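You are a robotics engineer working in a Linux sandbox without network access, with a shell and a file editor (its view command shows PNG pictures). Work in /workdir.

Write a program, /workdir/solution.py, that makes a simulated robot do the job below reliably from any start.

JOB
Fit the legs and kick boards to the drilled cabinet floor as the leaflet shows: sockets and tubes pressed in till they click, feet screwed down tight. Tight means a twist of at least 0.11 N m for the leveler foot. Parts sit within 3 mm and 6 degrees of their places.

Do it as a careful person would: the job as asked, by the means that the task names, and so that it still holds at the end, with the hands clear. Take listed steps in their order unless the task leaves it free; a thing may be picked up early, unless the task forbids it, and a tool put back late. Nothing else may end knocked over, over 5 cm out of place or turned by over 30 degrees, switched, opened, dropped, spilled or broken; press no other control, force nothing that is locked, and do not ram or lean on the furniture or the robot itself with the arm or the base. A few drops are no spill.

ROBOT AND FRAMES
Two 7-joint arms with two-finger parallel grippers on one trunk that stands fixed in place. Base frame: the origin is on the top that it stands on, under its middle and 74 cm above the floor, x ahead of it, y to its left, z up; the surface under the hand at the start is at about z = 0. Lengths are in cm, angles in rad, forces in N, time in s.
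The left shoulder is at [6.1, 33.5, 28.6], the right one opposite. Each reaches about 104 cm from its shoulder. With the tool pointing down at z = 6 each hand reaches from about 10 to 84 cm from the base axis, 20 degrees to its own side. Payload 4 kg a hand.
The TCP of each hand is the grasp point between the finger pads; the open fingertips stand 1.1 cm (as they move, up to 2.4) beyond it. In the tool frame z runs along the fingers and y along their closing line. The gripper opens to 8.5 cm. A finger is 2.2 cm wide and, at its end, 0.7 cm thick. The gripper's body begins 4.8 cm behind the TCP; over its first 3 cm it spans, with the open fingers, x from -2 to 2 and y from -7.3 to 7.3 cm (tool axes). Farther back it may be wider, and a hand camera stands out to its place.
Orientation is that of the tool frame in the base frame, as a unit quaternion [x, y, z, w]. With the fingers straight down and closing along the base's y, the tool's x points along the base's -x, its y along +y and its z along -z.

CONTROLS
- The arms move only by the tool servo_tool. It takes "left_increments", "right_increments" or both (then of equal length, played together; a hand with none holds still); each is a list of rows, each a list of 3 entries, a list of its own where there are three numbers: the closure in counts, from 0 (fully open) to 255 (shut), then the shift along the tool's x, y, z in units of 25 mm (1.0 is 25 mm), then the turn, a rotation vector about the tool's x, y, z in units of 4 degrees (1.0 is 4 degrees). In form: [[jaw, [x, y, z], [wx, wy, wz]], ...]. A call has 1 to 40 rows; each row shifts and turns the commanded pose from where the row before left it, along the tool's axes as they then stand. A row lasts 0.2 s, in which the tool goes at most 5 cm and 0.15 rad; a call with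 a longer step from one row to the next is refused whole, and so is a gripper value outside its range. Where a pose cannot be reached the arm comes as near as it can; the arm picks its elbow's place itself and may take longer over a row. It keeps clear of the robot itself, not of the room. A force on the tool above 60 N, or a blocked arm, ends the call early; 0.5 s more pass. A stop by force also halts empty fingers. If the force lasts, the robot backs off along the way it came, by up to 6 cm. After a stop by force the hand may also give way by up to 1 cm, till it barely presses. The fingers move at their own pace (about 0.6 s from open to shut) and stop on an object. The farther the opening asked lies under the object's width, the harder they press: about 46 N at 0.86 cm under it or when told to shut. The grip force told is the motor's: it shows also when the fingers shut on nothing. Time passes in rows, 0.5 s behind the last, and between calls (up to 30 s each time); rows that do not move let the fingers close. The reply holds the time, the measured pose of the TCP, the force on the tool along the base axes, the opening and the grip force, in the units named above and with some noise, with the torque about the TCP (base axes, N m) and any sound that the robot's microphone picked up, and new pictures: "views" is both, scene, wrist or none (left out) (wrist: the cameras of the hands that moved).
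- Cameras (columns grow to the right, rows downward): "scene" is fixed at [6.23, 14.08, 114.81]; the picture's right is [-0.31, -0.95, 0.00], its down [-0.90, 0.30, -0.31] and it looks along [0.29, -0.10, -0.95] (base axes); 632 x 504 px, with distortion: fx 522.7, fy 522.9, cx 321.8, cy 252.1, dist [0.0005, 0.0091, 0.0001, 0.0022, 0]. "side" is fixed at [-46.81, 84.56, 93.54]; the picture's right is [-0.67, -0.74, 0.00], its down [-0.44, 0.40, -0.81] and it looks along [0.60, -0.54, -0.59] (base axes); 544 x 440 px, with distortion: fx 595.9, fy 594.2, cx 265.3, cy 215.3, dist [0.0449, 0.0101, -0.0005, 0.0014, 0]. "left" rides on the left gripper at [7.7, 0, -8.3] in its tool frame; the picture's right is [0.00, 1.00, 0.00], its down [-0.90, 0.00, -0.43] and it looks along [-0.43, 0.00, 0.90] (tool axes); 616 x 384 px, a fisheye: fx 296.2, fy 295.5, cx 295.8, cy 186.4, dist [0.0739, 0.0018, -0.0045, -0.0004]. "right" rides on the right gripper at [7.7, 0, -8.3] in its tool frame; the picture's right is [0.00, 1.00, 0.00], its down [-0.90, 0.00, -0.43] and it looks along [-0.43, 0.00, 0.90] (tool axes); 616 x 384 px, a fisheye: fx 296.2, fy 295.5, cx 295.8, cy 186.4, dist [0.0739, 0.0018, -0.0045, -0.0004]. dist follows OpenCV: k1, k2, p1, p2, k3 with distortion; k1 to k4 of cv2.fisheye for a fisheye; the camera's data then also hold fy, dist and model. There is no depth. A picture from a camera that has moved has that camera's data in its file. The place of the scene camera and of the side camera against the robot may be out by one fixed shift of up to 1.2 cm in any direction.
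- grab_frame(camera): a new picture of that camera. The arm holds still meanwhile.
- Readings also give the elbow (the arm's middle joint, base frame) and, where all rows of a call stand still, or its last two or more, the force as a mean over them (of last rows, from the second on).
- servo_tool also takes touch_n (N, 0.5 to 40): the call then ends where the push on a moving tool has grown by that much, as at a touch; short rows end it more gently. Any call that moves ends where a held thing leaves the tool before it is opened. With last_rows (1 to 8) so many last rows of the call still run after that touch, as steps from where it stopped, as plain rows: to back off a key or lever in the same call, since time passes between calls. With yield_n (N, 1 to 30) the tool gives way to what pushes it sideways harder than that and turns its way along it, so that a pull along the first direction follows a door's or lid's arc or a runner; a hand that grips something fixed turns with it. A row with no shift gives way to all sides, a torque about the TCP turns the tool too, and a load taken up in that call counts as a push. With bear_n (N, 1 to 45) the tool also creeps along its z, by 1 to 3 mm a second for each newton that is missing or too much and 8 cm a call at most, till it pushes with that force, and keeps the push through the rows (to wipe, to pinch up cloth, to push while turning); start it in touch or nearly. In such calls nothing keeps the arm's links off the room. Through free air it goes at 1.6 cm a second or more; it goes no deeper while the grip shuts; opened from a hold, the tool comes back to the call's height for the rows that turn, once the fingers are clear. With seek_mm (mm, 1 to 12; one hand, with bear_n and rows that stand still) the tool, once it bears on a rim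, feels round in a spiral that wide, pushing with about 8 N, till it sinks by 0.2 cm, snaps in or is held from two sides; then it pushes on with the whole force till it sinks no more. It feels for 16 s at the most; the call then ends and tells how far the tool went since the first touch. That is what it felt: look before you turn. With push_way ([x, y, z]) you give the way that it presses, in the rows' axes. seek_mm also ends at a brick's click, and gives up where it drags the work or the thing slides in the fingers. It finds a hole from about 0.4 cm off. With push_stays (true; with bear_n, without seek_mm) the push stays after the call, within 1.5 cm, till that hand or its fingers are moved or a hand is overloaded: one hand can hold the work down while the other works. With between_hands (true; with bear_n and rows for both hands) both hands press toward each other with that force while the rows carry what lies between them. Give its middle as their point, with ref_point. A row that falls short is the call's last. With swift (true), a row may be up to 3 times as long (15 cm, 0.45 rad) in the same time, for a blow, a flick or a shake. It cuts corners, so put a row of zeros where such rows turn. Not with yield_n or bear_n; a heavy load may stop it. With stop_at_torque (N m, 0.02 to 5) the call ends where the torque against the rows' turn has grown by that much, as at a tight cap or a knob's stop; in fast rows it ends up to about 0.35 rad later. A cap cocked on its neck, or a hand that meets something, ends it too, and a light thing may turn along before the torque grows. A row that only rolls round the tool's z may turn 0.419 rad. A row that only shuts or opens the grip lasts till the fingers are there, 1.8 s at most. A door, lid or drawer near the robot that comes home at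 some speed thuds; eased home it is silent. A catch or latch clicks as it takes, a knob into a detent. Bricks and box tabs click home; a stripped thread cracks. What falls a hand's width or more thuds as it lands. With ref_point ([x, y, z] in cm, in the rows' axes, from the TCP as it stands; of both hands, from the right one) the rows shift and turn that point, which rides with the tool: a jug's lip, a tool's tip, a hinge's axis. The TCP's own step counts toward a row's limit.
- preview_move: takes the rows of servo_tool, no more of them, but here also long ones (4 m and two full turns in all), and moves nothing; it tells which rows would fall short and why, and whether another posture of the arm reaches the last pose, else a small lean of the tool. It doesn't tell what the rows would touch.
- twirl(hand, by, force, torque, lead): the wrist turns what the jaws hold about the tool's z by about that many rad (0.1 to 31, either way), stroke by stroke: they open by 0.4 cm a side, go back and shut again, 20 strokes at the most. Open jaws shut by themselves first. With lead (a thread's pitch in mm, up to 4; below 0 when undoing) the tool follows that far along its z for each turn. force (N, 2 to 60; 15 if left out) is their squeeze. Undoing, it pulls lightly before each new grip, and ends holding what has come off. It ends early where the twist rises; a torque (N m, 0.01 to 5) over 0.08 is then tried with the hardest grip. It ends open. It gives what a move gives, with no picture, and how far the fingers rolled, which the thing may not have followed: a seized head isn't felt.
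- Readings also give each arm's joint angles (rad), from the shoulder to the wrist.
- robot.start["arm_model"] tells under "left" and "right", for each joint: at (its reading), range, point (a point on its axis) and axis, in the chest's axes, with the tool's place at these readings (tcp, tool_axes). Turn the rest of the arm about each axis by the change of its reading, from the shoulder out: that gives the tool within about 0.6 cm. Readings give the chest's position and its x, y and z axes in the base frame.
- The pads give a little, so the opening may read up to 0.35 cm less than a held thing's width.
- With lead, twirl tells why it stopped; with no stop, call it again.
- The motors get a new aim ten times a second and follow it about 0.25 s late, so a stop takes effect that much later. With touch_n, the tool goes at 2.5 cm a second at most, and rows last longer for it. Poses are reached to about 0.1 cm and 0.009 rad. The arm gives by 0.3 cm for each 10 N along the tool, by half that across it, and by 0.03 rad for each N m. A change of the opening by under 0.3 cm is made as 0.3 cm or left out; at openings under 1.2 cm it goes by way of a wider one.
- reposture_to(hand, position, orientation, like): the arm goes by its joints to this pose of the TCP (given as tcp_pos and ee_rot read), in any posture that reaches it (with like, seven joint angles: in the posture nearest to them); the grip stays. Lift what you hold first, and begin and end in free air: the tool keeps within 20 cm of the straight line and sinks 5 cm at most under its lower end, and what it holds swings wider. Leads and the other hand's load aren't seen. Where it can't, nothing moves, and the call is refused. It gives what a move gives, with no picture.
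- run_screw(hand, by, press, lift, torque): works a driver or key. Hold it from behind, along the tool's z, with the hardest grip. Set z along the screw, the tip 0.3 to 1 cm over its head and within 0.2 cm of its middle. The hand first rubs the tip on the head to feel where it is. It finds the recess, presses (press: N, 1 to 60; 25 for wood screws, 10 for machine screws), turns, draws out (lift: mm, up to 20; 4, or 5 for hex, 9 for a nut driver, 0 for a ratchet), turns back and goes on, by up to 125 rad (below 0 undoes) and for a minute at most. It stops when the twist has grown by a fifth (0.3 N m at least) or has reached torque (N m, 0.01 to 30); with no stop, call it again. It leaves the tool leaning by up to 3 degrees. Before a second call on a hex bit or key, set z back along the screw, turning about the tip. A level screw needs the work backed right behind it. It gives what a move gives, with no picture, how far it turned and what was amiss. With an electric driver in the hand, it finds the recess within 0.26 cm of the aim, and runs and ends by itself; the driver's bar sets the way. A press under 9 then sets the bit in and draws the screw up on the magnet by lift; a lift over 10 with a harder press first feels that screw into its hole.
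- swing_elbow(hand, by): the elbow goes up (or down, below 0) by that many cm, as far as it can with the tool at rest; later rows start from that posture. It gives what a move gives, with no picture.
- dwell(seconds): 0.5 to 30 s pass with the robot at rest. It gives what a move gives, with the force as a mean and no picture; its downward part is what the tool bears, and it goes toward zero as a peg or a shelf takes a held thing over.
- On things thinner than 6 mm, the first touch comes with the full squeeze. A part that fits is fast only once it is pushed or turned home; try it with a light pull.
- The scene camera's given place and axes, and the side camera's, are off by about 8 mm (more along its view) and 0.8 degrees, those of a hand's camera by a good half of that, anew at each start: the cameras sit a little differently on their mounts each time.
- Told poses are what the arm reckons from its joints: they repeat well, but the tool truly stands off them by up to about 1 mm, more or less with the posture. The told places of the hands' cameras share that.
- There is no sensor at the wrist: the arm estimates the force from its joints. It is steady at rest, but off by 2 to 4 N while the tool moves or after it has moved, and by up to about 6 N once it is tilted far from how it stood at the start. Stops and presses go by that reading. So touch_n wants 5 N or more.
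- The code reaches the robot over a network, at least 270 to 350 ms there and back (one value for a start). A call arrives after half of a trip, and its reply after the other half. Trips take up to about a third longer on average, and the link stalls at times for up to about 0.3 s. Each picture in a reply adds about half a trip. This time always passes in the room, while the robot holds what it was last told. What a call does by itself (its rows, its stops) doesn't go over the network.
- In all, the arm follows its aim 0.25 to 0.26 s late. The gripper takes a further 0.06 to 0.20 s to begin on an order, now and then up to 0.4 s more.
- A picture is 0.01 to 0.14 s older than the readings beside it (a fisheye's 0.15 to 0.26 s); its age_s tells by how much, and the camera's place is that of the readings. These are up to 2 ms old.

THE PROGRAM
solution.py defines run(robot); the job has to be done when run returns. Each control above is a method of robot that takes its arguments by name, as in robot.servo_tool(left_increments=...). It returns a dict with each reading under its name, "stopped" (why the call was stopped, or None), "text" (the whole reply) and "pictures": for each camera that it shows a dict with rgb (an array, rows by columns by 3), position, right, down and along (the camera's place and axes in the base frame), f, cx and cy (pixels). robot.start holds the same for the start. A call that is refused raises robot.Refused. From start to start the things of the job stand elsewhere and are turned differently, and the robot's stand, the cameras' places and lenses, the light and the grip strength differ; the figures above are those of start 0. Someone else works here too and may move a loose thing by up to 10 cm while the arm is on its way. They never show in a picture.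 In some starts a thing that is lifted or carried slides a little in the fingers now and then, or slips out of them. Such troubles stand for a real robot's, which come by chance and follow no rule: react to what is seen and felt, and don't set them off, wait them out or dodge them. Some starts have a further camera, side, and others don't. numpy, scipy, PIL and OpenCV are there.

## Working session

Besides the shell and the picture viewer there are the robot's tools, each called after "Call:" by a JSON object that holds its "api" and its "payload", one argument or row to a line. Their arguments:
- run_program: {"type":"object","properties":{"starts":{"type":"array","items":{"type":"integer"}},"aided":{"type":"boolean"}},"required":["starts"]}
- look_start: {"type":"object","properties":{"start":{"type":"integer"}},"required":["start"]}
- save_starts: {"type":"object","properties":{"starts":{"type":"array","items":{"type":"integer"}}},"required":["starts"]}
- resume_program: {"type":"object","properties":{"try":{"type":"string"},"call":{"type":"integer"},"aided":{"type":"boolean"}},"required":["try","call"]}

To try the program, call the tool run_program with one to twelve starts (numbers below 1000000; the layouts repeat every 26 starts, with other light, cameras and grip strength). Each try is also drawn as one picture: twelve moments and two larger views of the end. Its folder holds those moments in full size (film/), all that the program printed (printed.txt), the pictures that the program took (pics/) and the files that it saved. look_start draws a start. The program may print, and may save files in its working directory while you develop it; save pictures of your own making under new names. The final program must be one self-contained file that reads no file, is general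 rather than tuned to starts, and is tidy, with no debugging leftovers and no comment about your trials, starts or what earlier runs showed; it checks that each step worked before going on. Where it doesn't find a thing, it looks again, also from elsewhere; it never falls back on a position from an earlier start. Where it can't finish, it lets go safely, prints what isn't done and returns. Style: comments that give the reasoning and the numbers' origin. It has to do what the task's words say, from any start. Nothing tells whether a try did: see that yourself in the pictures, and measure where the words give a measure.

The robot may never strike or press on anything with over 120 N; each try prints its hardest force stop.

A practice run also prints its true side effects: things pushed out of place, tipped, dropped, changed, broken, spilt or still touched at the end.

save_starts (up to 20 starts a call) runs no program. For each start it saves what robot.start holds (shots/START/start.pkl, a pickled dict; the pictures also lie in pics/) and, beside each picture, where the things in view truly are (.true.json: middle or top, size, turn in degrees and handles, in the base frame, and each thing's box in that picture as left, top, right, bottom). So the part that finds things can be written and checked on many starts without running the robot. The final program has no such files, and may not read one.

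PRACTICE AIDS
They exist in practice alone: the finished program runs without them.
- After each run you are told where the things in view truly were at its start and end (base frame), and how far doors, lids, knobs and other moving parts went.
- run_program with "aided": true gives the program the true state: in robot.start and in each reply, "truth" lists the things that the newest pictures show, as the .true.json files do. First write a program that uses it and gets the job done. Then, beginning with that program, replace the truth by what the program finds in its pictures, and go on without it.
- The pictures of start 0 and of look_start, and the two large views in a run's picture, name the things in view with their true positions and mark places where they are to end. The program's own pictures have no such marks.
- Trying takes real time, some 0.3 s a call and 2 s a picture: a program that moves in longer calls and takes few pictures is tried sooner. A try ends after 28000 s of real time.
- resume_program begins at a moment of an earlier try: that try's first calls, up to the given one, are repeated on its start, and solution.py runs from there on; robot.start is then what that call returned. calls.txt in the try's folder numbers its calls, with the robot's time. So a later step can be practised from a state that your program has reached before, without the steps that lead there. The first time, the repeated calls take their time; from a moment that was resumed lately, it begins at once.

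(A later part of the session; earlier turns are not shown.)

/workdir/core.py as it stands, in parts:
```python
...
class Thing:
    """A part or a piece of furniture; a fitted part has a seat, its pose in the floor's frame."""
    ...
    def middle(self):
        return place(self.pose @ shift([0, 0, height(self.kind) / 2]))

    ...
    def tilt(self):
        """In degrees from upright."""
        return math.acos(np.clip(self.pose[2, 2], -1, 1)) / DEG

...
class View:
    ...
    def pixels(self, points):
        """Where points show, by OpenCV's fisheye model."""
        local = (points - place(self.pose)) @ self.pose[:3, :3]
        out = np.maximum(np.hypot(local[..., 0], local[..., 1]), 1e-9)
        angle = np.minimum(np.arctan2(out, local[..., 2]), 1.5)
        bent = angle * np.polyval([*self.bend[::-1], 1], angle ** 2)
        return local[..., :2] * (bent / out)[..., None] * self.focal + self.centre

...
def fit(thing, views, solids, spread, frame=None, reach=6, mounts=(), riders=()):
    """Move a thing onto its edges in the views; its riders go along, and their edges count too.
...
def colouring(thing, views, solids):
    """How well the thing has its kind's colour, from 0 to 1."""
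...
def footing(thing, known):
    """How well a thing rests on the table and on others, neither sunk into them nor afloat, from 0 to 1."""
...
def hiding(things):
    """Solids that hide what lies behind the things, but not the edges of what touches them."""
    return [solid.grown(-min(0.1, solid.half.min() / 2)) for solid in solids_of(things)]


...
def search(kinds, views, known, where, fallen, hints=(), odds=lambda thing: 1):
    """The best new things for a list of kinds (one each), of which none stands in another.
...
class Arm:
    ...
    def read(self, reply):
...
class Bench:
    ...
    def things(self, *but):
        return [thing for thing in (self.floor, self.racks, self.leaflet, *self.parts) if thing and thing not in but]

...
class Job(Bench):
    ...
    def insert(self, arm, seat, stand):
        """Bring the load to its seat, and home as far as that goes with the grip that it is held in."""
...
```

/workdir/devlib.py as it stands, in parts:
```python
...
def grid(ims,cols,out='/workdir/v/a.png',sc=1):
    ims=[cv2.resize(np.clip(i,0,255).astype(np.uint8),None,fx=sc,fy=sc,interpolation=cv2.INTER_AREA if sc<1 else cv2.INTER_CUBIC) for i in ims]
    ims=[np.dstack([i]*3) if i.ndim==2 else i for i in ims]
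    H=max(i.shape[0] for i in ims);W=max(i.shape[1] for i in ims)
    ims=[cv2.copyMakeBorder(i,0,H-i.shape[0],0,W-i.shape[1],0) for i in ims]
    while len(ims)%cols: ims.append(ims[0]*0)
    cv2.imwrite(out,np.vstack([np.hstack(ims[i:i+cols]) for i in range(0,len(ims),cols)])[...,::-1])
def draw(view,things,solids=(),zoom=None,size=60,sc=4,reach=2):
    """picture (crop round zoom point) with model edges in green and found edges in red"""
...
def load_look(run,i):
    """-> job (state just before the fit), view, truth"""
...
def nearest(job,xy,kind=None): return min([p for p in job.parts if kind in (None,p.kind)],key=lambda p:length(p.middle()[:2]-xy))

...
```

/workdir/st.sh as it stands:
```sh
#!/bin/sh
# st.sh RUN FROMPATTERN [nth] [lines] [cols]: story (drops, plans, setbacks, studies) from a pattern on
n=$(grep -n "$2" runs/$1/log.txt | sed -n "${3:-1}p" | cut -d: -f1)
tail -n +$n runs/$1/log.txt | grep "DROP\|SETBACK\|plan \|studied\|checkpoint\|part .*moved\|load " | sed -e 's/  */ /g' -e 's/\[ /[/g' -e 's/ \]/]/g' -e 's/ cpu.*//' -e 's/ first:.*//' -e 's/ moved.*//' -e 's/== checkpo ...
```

```bash
cd /workdir && ./st.sh 022_start217 "checkpoint 401" 1 200 | grep -v "part foot" | sed -n 4,22p; grep "servo1 " runs/022_start217/log.txt | tail -12 | sed -e 's/  */ /g' | cut -c1-120
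```

```text
== 417 connector t 1126.1
 !! SETBACK no hand gets at a connector
 part connector [0.18 16.11 1.29] tilt 90.0 sc 0.29 ERR [0.08 -0.79 0.09] ttilt 90 dyaw 89.3
 studied 3 kept connector [0.18 16.11 1.29] tilt 90.0 sc 0.29 ERR [0.08 -0.79 0.09] ttilt 90 dyaw 89.3
== 434 connector t 1194.0
 plan left cost 6.3 grip 2.0 [0.16 15.71 0.89] -> [32.17 21.31 6.33] STAGE tilt 0 z [0.71 -0.03 -0.71] [-0.71 0. -0.71] open 5.18 3.98
 part connector [0.01 16.45 1.29] tilt 90.0 sc 0.45 ERR [-0.09 -0.45 0.09] ttilt 90 dyaw 80.2
 !! SETBACK the fingers have not got a connector as they should
 !! SETBACK the right arm refuses a move: it found no way there; nothing
 !! SETBACK the right arm refuses a move: it found no way there; nothing
 !! SETBACK the right arm refuses a move: it found no way there; nothing
 part connector [0.1 16.04 1.29] tilt 90.0 sc 0.38 ERR [0. -0.46 0.09] ttilt 90 dyaw 103.3
== 458 connector t 1257.0
 plan left cost 6.6 grip 2.5 [0.09 15.64 0.89] -> [32.13 21.16 6.22] STAGE tilt 0 z [0.71 -0.02 -0.71] [-0.71 0. -0.71] open 5.18 3.98
 part connector [0.15 16.15 1.29] tilt 90.0 sc 0.50 ERR [0.05 -0.35 0.09] ttilt 90 dyaw 66.8
 !! SETBACK the fingers have not got a connector as they should
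 part connector [0.25 15.88 1.29] tilt 90.0 sc 0.27 ERR [0.05 -0.42 0.09] ttilt 90 dyaw 45.1
== 481 connector t 1318.3
 plan right cost 6.8 grip 2.5 [0.26 15.48 0.89] -> [32.13 21.16 6.22] STAGE tilt 0 z [0.5 0. -0.87] [-0.61 0.61 -0.5] open 5.18 3.98
 #498 1363s L servo1 at [28.84 52.13 43.32] off [ 0.06 -0.02 0.08] F [-1.3 -0.5 -0.3] w 5.15 q 
 #507 1387s L servo1 at [-2.81 15.53 2.82] off [ 0.02 -0.07 -0.03] F [-1. -2.4 0.8] w 3.63 q 
 #508 1388s L servo1 at [-2.82 15.56 2.82] off [ 0.03 -0.1 -0.03] F [-1.4 -1.8 -0.1] w 4.68 q 
 #523 1432s L servo1 at [28.92 52.07 43.37] off [-0.02 0.04 0.03] F [-3.1 -0.3 -0.6] w 5.15 q 
 #532 1456s L servo1 at [-4.45 14.98 2.83] off [ 0.02 0.02 -0.03] F [-1.7 -4.2 0.5] w 3.63 q 
 #533 1457s L servo1 at [-4.44 14.98 2.83] off [ 0.01 0.02 -0.03] F [-1.8 -4.2 0.4] w 4.68 q 
 #546 1492s L servo1 at [28.91 52.11 43.36] off [-0.01 -0. 0.04] F [-2.1 0.7 -0.8] w 5.15 q 
 #555 1522s L servo1 at [-2.49 14.64 2.79] off [-0. 0.08 0.02] F [-1.3 -0.7 1.4] w 3.63 q 
 #556 1524s L servo1 at [-2.49 14.64 2.79] off [-0. 0.08 0.02] F [-1.5 -0.7 1.3] w 4.68 q 
 #565 1549s L servo1 at [-5.85 12.34 26.22] off [-0.04 0.08 0.04] F [ 0.3 1.7 -0.1] w 5.15 q 
 #571 1561s L servo1 at [-3.78 13.95 2.95] off [ 0.09 0.01 -0.01] F [-1.2 -2.2 1.9] w 3.63 q 
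 #572 1562s L servo1 at [-3.78 13.95 2.95] off [ 0.09 0.01 -0.01] F [-1.4 -2. 1.2] w 4.68 q 
```

```bash
cd /workdir && ./st.sh 022_start221 "DROP foot" 1 60 170 | awk '!/part/ || /ttilt [1-9][0-9]/' | head -44
```

```text
 DROP foot from [36.47 -51.26 6.05]
 !! SETBACK a foot has slipped out of the fingers
 part foot [44.02 -50.51 1.43] tilt 179.3 sc 0.49 ERR [-0.08 -0.01 -0.27] ttilt 180
 studied 3 kept foot [44.02 -50.51 1.43] tilt 179.3 sc 0.49 ERR [-0.08 -0.01 -0.27] ttilt 180
== 424 foot t 1168.0
 plan right cost 2.0 grip 0.0 [26.18 -52.01 1.54] -> [45.81 1.43 12.77] seat tilt 0 z [-0.02 -0. -1.] [0. 0. -1.] open 7.380000000000001 6.18
 load foot [45.89 1.43 15.21] tilt 0.3 sc 0.62 ERR [-0.01 0.03 -0.09] ttilt 1 change [0. 0.05 0.01] [-0. 0.1 0.]
== 443 foot t 1208.5
== 453 foot t 1322.5
 plan left cost 2.3 grip 0.0 [24.56 -37.44 1.64] -> [30.85 1.74 12.68] seat tilt 0 z [-0.01 -0.03 -1.] [0. 0. -1.] open 7.380000000000001 6.18
 DROP foot from [33.91 -21.68 14.42]
 !! SETBACK a foot has slipped out of the fingers
 studied 3 kept foot [33.96 -21.59 3.42] tilt 0.8 sc 0.78 ERR [0.06 0.01 -0.08] ttilt 0
== 483 foot t 1432.2
 plan left cost 0.4 grip 0.0 [33.96 -21.59 3.42] -> [30.52 -17.25 12.64] seat tilt 0 z [0.01 -0. -1.] [-0. 0. -1.] open 7.380000000000001 6.18
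 load foot [30.45 -17.24 14.98] tilt 0.1 sc 0.62 ERR [0.05 -0.04 -0.02] ttilt 2 change [-0.06 0.04 0.02] [-0. 0.1 -0.]
== 502 foot t 1468.6
== 512 foot t 1583.2
 plan right cost 10.3 grip 3.0 [44.02 -50.51 1.43] -> [45. -57. 2.3] STAGE tilt 90 z [-0.11 0.42 -0.9] [-0.64 -0.64 -0.42] open 7.380000000000001 6.18
 part foot [43.98 -50.48 1.61] tilt 178.4 sc 0.57 ERR [-0.12 0.02 -0.09] ttilt 180
 DROP foot from [44.03 -50.55 6.19]
 !! SETBACK a foot has slipped out of the fingers
 part foot [43.17 -50.74 1.4] tilt 178.3 sc 0.48 ERR [-0.03 -0.04 -0.3] ttilt 180
 studied 3 kept foot [43.17 -50.74 1.4] tilt 178.3 sc 0.48 ERR [-0.03 -0.04 -0.3] ttilt 180
== 537 foot t 1663.0
 plan right cost 10.1 grip 3.0 [43.17 -50.74 1.4] -> [42. -57. 2.3] STAGE tilt 90 z [-0.01 0.44 -0.9] [-0.64 -0.64 -0.42] open 7.380000000000001 6.18
 part foot [43.17 -50.67 1.58] tilt 178.5 sc 0.61 ERR [-0.03 0.03 -0.12] ttilt 180
 load foot [42. -56.96 6.2] tilt 89.2 sc 0.69 ERR [0. -0.06 -0.1] ttilt 91 change [-0.08 0.02 0.02] [-0. 0.5 -0.]
== 551 foot t 1696.0
 plan right cost 5.1 grip 2.5 [42.04 -56.97 2.37] -> [30.97 1.79 12.68] seat tilt 0 z [0.46 0.45 -0.77] [-0.53 0.55 -0.64] open 7.380000000000001 6.18
 part foot [42.04 -56.97 2.37] tilt 89.9 sc 0.12 ERR [0.04 -0.27 -0.03] ttilt 90
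 !! SETBACK a foot is not where it was
 part foot [41.96 -56.72 2.15] tilt 88.8 sc 0.68 ERR [-0.04 -0.02 -0.25] ttilt 90
 studied 3 kept foot [41.96 -56.72 2.15] tilt 88.8 sc 0.68 ERR [-0.04 -0.02 -0.25] ttilt 90
== 568 foot t 1758.9
 plan right cost 5.0 grip 2.5 [41.96 -56.72 2.15] -> [30.97 1.79 12.68] seat tilt 0 z [0.44 0.45 -0.78] [-0.53 0.55 -0.64] open 7.380000000000001 6.18
 part foot [41.96 -56.72 2.15] tilt 88.8 sc 0.14 ERR [-0.04 -0.02 -0.25] ttilt 90
 !! SETBACK a foot is not where it was
 part foot [41.97 -56.7 2.18] tilt 88.8 sc 0.66 ERR [-0.03 0. -0.22] ttilt 90
 studied 3 kept foot [41.97 -56.7 2.18] tilt 88.8 sc 0.66 ERR [-0.03 0. -0.22] ttilt 90
== 584 foot t 1820.9
 plan right cost 4.9 grip 2.5 [41.97 -56.7 2.18] -> [30.97 1.79 12.68] seat tilt 0 z [0.44 0.45 -0.78] [-0.53 0.55 -0.64] open 7.380000000000001 6.18
 part foot [41.97 -56.7 2.18] tilt 88.8 sc 0.14 ERR [-0.03 0. -0.22] ttilt 90
 !! SETBACK a foot is not where it was
```

```bash
cd /workdir && grep -n "sc 0.1[24]" -B1 runs/022_start221/log.txt | grep look | head -3; cat > dev/one.py <<'EOF'
# one.py RUN look x y : refit of the nearest part in one look, drawn
import sys; sys.path.insert(0,'/workdir')
from devlib import *
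job,v,tr=load_look(sys.argv[1],int(sys.argv[2])); p=nearest(job,np.array(sys.argv[3:5],float)); known=job.things(p); sol=hiding(known)
t=Thing(p.kind,p.pose); ims=[draw(v,[],zoom=t.middle(),size=80,sc=3),draw(v,[t],sol,zoom=t.middle(),size=80,sc=3)]
m=fit(t,[v],sol,[1,1,.15,.06,.06,.3],reach=8); print('match',m,'col',colouring(t,[v],sol),'foot',footing(t,known),t.middle(),t.tilt(),t.seen)
ims.append(draw(v,[t],sol,zoom=t.middle(),size=80,sc=3)); grid(ims,3)
c=np.round(v.pixels(t.middle())).astype(int); print('warm',v.warm[c[1],c[0]],'green',v.green[c[1],c[0]],'light',v.light[c[1],c[0]])
EOF
k=$(grep -n "sc 0.1[24]" -B1 runs/022_start221/log.txt | grep look | head -1 | sed 's/.*look \([0-9]*\).*/\1/'); python3 dev/one.py 022_start221 $k 42 -57
```

```text
978-    #555 look 115 right
1007-    #571 look 122 right
1036-    #587 look 129 right
match 0.7208526474351268 col 0.0977643 foot 1.0 [ 41.99 -56.69   2.34] 90.95353746858694 39.0
warm -0.07446781 green -0.062081136 light -0.44869852
```

View /workdir/v/a.png

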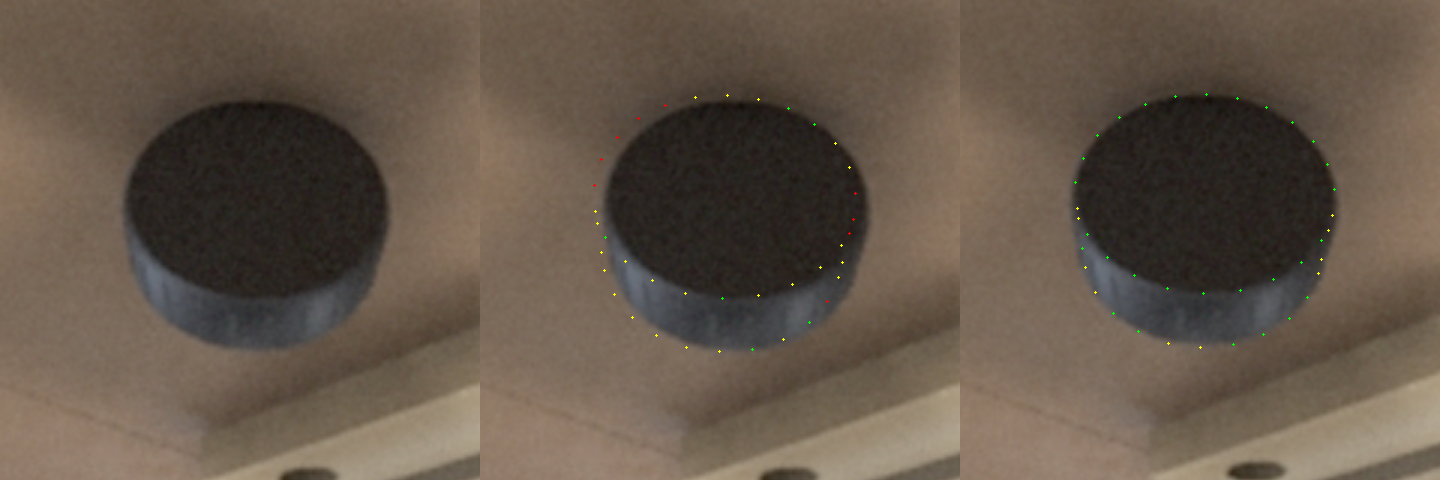

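```bash
cd /workdir && ./st.sh 022_start210 "DROP foot" 1 90 170 | awk '!/part/ || /ttilt [1-9][0-9]/' | head -40
```

```text
 DROP foot from [45.22 -4.46 15.13]
 !! SETBACK a foot has slipped out of the fingers
== 540 foot t 1602.2
 plan left cost 1.1 grip 0.0 [41.09 -31.27 1.71] -> [46.81 11.04 12.8] seat tilt 0 z [0. -0.09 -1.] [0. 0. -1.] open 7.380000000000001 6.18
 load foot [46.75 11.03 15.29] tilt 0.4 sc 0.64 ERR [-0.05 -0.07 -0.01] ttilt 1 change [-0.04 0.03 0.02] [-0. 0.2 -0.]
== 557 foot t 1667.1
== 567 foot t 1781.9
 plan right cost 1.4 grip 0.0 [39.18 -38.47 1.93] -> [43.36 -3.67 12.73] seat tilt 0 z [-0. 0.11 -0.99] [-0. -0. -1.] open 7.380000000000001 6.18
 DROP foot from [39.11 -38.59 6.39]
 !! SETBACK a foot has slipped out of the fingers
 part foot [37.41 -40.46 1.65] tilt 50.0 sc 0.56 ERR [0.01 -0.06 -0.05] ttilt 49
 studied 3 kept foot [37.41 -40.46 1.65] tilt 50.0 sc 0.56 ERR [0.01 -0.06 -0.05] ttilt 49
 part foot [34.38 13.31 3.53] tilt 45.5 sc 0.22 ERR [0.98 -1.29 0.03] ttilt 50
 studied 3 REJECTED foot [34.38 13.31 3.53] tilt 45.5 sc 0.22 ERR [0.98 -1.29 0.03] ttilt 50
 part foot [37.42 -40.47 1.64] tilt 50.1 sc 0.62 ERR [0.02 -0.07 -0.06] ttilt 49
 part foot [33.3 14.62 3.46] tilt 50.4 sc 0.65 ERR [-0.1 0.02 -0.04] ttilt 50
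 studied 3 kept foot [33.3 14.62 3.46] tilt 50.4 sc 0.65 ERR [-0.1 0.02 -0.04] ttilt 50
== 626 foot t 2010.2
 plan right cost 2.0 grip 0.0 [37.42 -40.47 1.64] -> [28.37 15.27 12.74] seat tilt 0 z [0.48 0.6 -0.64] [0. 0. -1.] open 7.380000000000001 6.18
 part foot [37.47 -40.53 1.62] tilt 49.8 sc 0.66 ERR [0.07 -0.13 -0.08] ttilt 49
 load foot [28.56 15.23 15.11] tilt 0.3 sc 0.78 ERR [0.06 -0.07 -0.09] ttilt 1 change [0.04 0.19 -0.] [-0.1 -0.4 0.]
== 645 foot t 2055.7
== 655 foot t 2171.3
 plan left cost 2.3 grip 0.0 [18.55 -30.31 1.52] -> [43.26 -3.73 12.76] seat tilt 0 z [-0.02 -0. -1.] [0. 0. -1.] open 7.380000000000001 6.18
 DROP foot from [18.44 -30.27 5.99]
 !! SETBACK a foot has slipped out of the fingers
 part foot [13.28 -31.78 1.81] tilt 51.7 sc 0.61 ERR [-0.02 -0.08 0.11] ttilt 49
 studied 3 kept foot [13.28 -31.78 1.81] tilt 51.7 sc 0.61 ERR [-0.02 -0.08 0.11] ttilt 49
== 688 foot t 2259.7
 plan left cost 8.7 grip 0.9 [13.28 -31.78 1.81] -> [13.14 -25.78 1.81] SHOVE tilt 52 z [-0.34 -0.01 -0.94] [-0.34 -0.01 -0.94] open 0.0 0.0
 part foot [13.25 -31.84 1.78] tilt 51.3 sc 0.49 ERR [-0.05 -0.14 0.08] ttilt 49
 !! SETBACK the left arm falls short of a pose
 part foot [13.25 -31.84 1.78] tilt 51.3 sc 0.01 ERR [-2.85 -4.04 0.08] ttilt 49
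 part foot [16.02 -27.79 1.7] tilt 49.9 sc 0.65 ERR [-0.08 0.01 -0.] ttilt 49
 studied 2 kept foot [16.02 -27.79 1.7] tilt 49.9 sc 0.65 ERR [-0.08 0.01 -0.] ttilt 49
== 716 foot t 2340.7
 plan left cost 1.7 grip 0.0 [16.02 -27.79 1.7] -> [24.82 0.87 12.75] seat tilt 0 z [-0.62 -0.45 -0.64] [0. 0. -1.] open 7.380000000000001 6.18
 part foot [16.05 -27.83 1.68] tilt 49.6 sc 0.64 ERR [-0.05 -0.03 -0.02] ttilt 49
 load foot [24.94 0.83 14.44] tilt 0.6 sc 0.60 ERR [-0.06 -0.07 -0.06] ttilt 0 change [-0.04 -0.1 0.68] [0.3 0.5 0.]
== 736 foot t 2388.7
```

```bash
cd /workdir && for r in 022_start210 019_start21 019_start14 019_start5 016_start4 016_start5 016_start11 016_start23; do python3 - $r <<'EOF'
import re,sys,numpy as np
L=open('/workdir/runs/%s/log.txt'%sys.argv[1]).read().split('\n'); drop=False
for i,l in enumerate(L):
    if 'DROP' in l: drop=True
    m=re.search('SETBACK a (.*) has slipped',l)
    if m:
        if not drop:
            f=lambda l:(float(re.search(r' (\d+)s ',l).group(1)),np.array(re.search(r'at \[(.*?)\]',l).group(1).split(),float))
            g=[x for x in L[:i] if ' servo1 ' in x and ' at [' in x][-1]; n=[x for x in L[i:] if ' servo' in x and ' at [' in x][0]
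            (t0,a),(t1,b)=f(g),f(n); print(sys.argv[1],m.group(1),'dt<',t1-t0,'moved',(b-a-[0,0,7]).round(0))
        drop=False
EOF
done
```

```text
022_start210 socket dt< 10.0 moved [-18.  10.  -5.]
022_start210 tube dt< 6.0 moved [ 3. -3.  7.]
022_start210 short board dt< 3.0 moved [0. 0. 7.]
019_start21 socket dt< 6.0 moved [31. -6.  4.]
019_start21 tube dt< 3.0 moved [0. 0. 7.]
019_start21 long board dt< 3.0 moved [0. 0. 7.]
019_start14 socket dt< 6.0 moved [11. 13.  4.]
019_start5 tube dt< 3.0 moved [-0. -0.  7.]
016_start4 tube dt< 8.0 moved [2. 5. 5.]
016_start4 tube dt< 3.0 moved [-0.  0.  7.]
016_start5 connector dt< 3.0 moved [-0.  0.  7.]
016_start11 tube dt< 10.0 moved [ 0.  0. -5.]
016_start23 tube dt< 6.0 moved [23. -8.  4.]
```

```bash
cd /workdir && f() { sed -e 's/  */ /g' -e 's/\[ /[/g' -e 's/ \]/]/g' | cut -c1-${1:-160}; }; grep -B7 "SETBACK a tube has been set" runs/022_start208/log.txt | f; echo; grep -B12 "SETBACK a tube does not show" runs/022_start218/log.txt | grep "plan\|part\|load\|SETB\|servo1 \|look" | f; grep -A25 "SETBACK a tube does not show" runs/022_start218/log.txt | grep "plan\|load\|SETB\|>" | f | head -8; echo; grep -B9 "SETBACK the fingers have not got a socket" runs/022_start221/log.txt | grep "plan\|part\|servo1 " | f;  ./st.sh 022_start218 "DROP conn" 1 60 150 | grep -v "part foot\|^==" | head -16
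```

```text
 #213 532s L repos at [26.1 2.75 8.64] off [0.05 0.03 -0.02] F [-1.9 -0.3 1.2] w 2.75 q [1.1 0.6 -0. 1.9 0.2 0.9 0.3] 
 #214 look 48 left
 load tube [26.1 2.31 7.17] tilt 89.9 sc 0.40 ERR [0. 0.11 -0.03] ttilt 90 change [-0.03 -0. -0.02] [0.1 0. 0.2]
 #215 534s L servo6 {'touch_n': 10} at [26.15 2.75 5.7] off [-0.01 0.01 -0.07] F [-2.2 2.8 0.2] w 2.75 q 
 #216 537s L servo17 {'touch_n': 6} at [26.15 2.74 4.62] off [-0.01 0.02 -1.49] F [-0.2 0.2 1.9] w 2.75 q stopped in row 10 (left hand): TOUCH; the commanded po
 #217 539s L servo1 at [26.16 2.73 4.61] off [-0.01 0.01 0.01] F [-0.4 0.1 1.4] w 8.47 q 
 #218 540s L servo4 at [26.16 2.74 11.63] off [-0.01 0. -0.01] F [-1.6 1.3 -0.9] w 8.47 q 
 !! SETBACK a tube has been set down by feel

 part tube [3.77 -16.86 1.34] tilt 89.9 sc 0.50 ERR [0.07 -0.06 -0.06] ttilt 90 moved [0.03 0.03 -0.]
 #174 432s L servo1 at [4.23 -15.23 2.79] off [0.01 0.01 0.04] F [1.7 -1.1 2.3] w 2.79 q 
 #178 look 40 left
 load tube [31.35 15.2 11.41] tilt 0.0 sc 0.44 ERR [0.15 -0. 0.01] ttilt 0 change [-0.02 -0.02 -0.01] [0.1 -0. -0.2]
 !! SETBACK a tube does not show in the fingers as it was taken
 !! SETBACK a tube does not show in the fingers as it was taken
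> recover
> step tube
 > carry_on left tube
 > put_away left
 > set_down left tube 
 load tube [15.04 -3.04 8.41] tilt 0.5 sc 0.61 ERR [0.04 -0.04 -0.09] ttilt 0 change [0.18 -0.01 0.] [-0.2 0.3 0.4]
> step tube

 #100 277s R servo1 at [31.09 -17.24 11.83] off [0.03 0.03 0.02] F [-1.4 1.4 -2.1] w 6.36 q 
 part socket [33.19 -38.46 2.21] tilt 29.3 sc 0.42 ERR [-0.01 -0.26 -0.09] ttilt 0 moved [0.24 0.6 0.]
 #105 294s R servo1 at [32.93 -39.47 4.01] off [0.03 0.02 -0.01] F [-1.5 1.5 -1.2] w 5.0 q 
 DROP connector from [12.83 12.5 12.91]
 !! SETBACK a connector has slipped out of the fingers
 part connector [18.25 6.93 1.09] tilt 90.1 sc 0.65 ERR [-0.05 -0.07 -0.21] ttilt 90 dyaw 42.3
 studied 3 kept connector [18.25 6.93 1.09] tilt 90.1 sc 0.65 ERR [-0.05 -0.07 -0.21] ttilt 90 dyaw 42.3
 !! SETBACK no hand gets at a connector
 part connector [18.24 6.96 1.21] tilt 90.0 sc 0.69 ERR [-0.06 -0.04 -0.09] ttilt 90 dyaw -140.3
 studied 3 kept connector [18.24 6.96 1.21] tilt 90.0 sc 0.69 ERR [-0.06 -0.04 -0.09] ttilt 90 dyaw -140.3
 plan right cost 6.4 grip 2.5 [18.01 6.64 1.61] -> [37.89 5.01 6.31] STAGE tilt 0 z [0.41 -0.29 -0.87] [-0.61 0.61 -0.5] open 5.18 3.98
 part connector [18.2 6.99 1.2] tilt 90.0 sc 0.59 ERR [-0.1 -0.01 -0.1] ttilt 90 dyaw -140.7
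 load connector [38.02 5.46 10.19] tilt 0.5 sc 0.57 ERR [0.02 -0.04 -0.01] ttilt 179 dyaw -90.0 change [-0.09 -0.02 -0.01] [-0. -0. -0.3]
 !! SETBACK a connector has been set down by feel
 part connector [65.2 -15.22 4.45] tilt 8.4 sc 0.30 ERR [27.3 -20.92 -1.85] ttilt 180 dyaw 44.7
 studied 2 kept connector [65.2 -15.22 4.45] tilt 8.4 sc 0.30 ERR [27.3 -20.92 -1.85] ttilt 180 dyaw 44.7
 plan right cost 9.5 grip 2.9 [65.6 -14.83 4.51] -> [56.63 -14.07 4.51] SHOVE tilt 8 z [-0.27 0.58 -0.77] [-0.27 0.58 -0.77] open 0.0 0.0
 part connector [65.2 -15.22 4.45] tilt 8.4 sc 0.00 ERR [27.3 -20.92 -1.85] ttilt 180 dyaw 44.7
 !! SETBACK a connector is not where it was
```

```bash
cd /workdir && k=$(grep -n "part socket \[ *33.19" -B1 runs/022_start221/log.txt | grep look | head -1 | sed 's/.*look \([0-9]*\).*/\1/'); python3 dev/one.py 022_start221 $k 33.2 -38.2; grep "socket \[ *3[23]\.[0-9]* -3[789]" runs/022_start221/log.txt | sed -e 's/  */ /g' | cut -c1-140 | head; grep -B5 "SETBACK a connector has been set" runs/022_start218/log.txt | sed -e 's/  */ /g' | cut -c1-150
```

```text
match 0.32469297495999727 col 0.9223877 foot 1.0 [ 33.09 -38.84   2.21] 35.82211758864312 95.0
warm -0.4097731 green 0.072943695 light -1.9588225
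 socket [ 33.13 -38.98 1.89] tilt 5.3 sc 0.51 ERR [-0.07 -0.78 -0.41] ttilt 0
 part socket [ 32.95 -39.06 2.2 ] tilt 32.4 sc 0.33 ERR [-0.25 -0.86 -0.1 ] ttilt 0 moved [-0.18 -0.08 0.31]
 part socket [ 33.19 -38.46 2.21] tilt 29.3 sc 0.42 ERR [-0.01 -0.26 -0.09] ttilt 0 moved [0.24 0.6 0. ]
 part socket [ 33.04 -38.14 2.11] tilt 0.2 sc 0.67 ERR [-0.06 -0.04 -0.19] ttilt 0 moved [-0.15 0.32 -0.09]
 socket [ 33.04 -38.14 2.11] tilt 0.2 sc 0.67 ERR [-0.06 -0.04 -0.19] ttilt 0
 part socket [ 33.15 -38.08 2.29] tilt 1.3 sc 0.61 ERR [ 0.05 0.02 -0.01] ttilt 0 moved [0.11 0.06 0.18]
 load connector [38.02 5.46 10.19] tilt 0.5 sc 0.57 ERR [ 0.02 -0.04 -0.01] ttilt 179 dyaw -90.0 change [-0.09 -0.02 -0.01] [-0. -0. -0.3]
 #337 895s R servo6 {'touch_n': 10} at [38.97 4.52 11.61] off [ 0.01 -0.01 -0.01] F [-0.9 2.7 3. ] w 2.56 q 
 #338 897s R servo17 {'touch_n': 6} at [39.01 4.61 11.26] off [-0.03 -0.1 -2.16] F [-1.3 3.6 2.7] w 2.56 q stopped in row 6 (right hand): TOUCH; the c
 #339 898s R servo1 at [38.98 4.58 11.34] off [ 0.03 0.03 -0.08] F [-3. 4.5 4.8] w 3.95 q 
 #340 900s R servo4 at [39.06 4.43 18.28] off [-0.02 0.21 -0.02] F [-1.5 1.8 -0.2] w 3.95 q 
 !! SETBACK a connector has been set down by feel
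```

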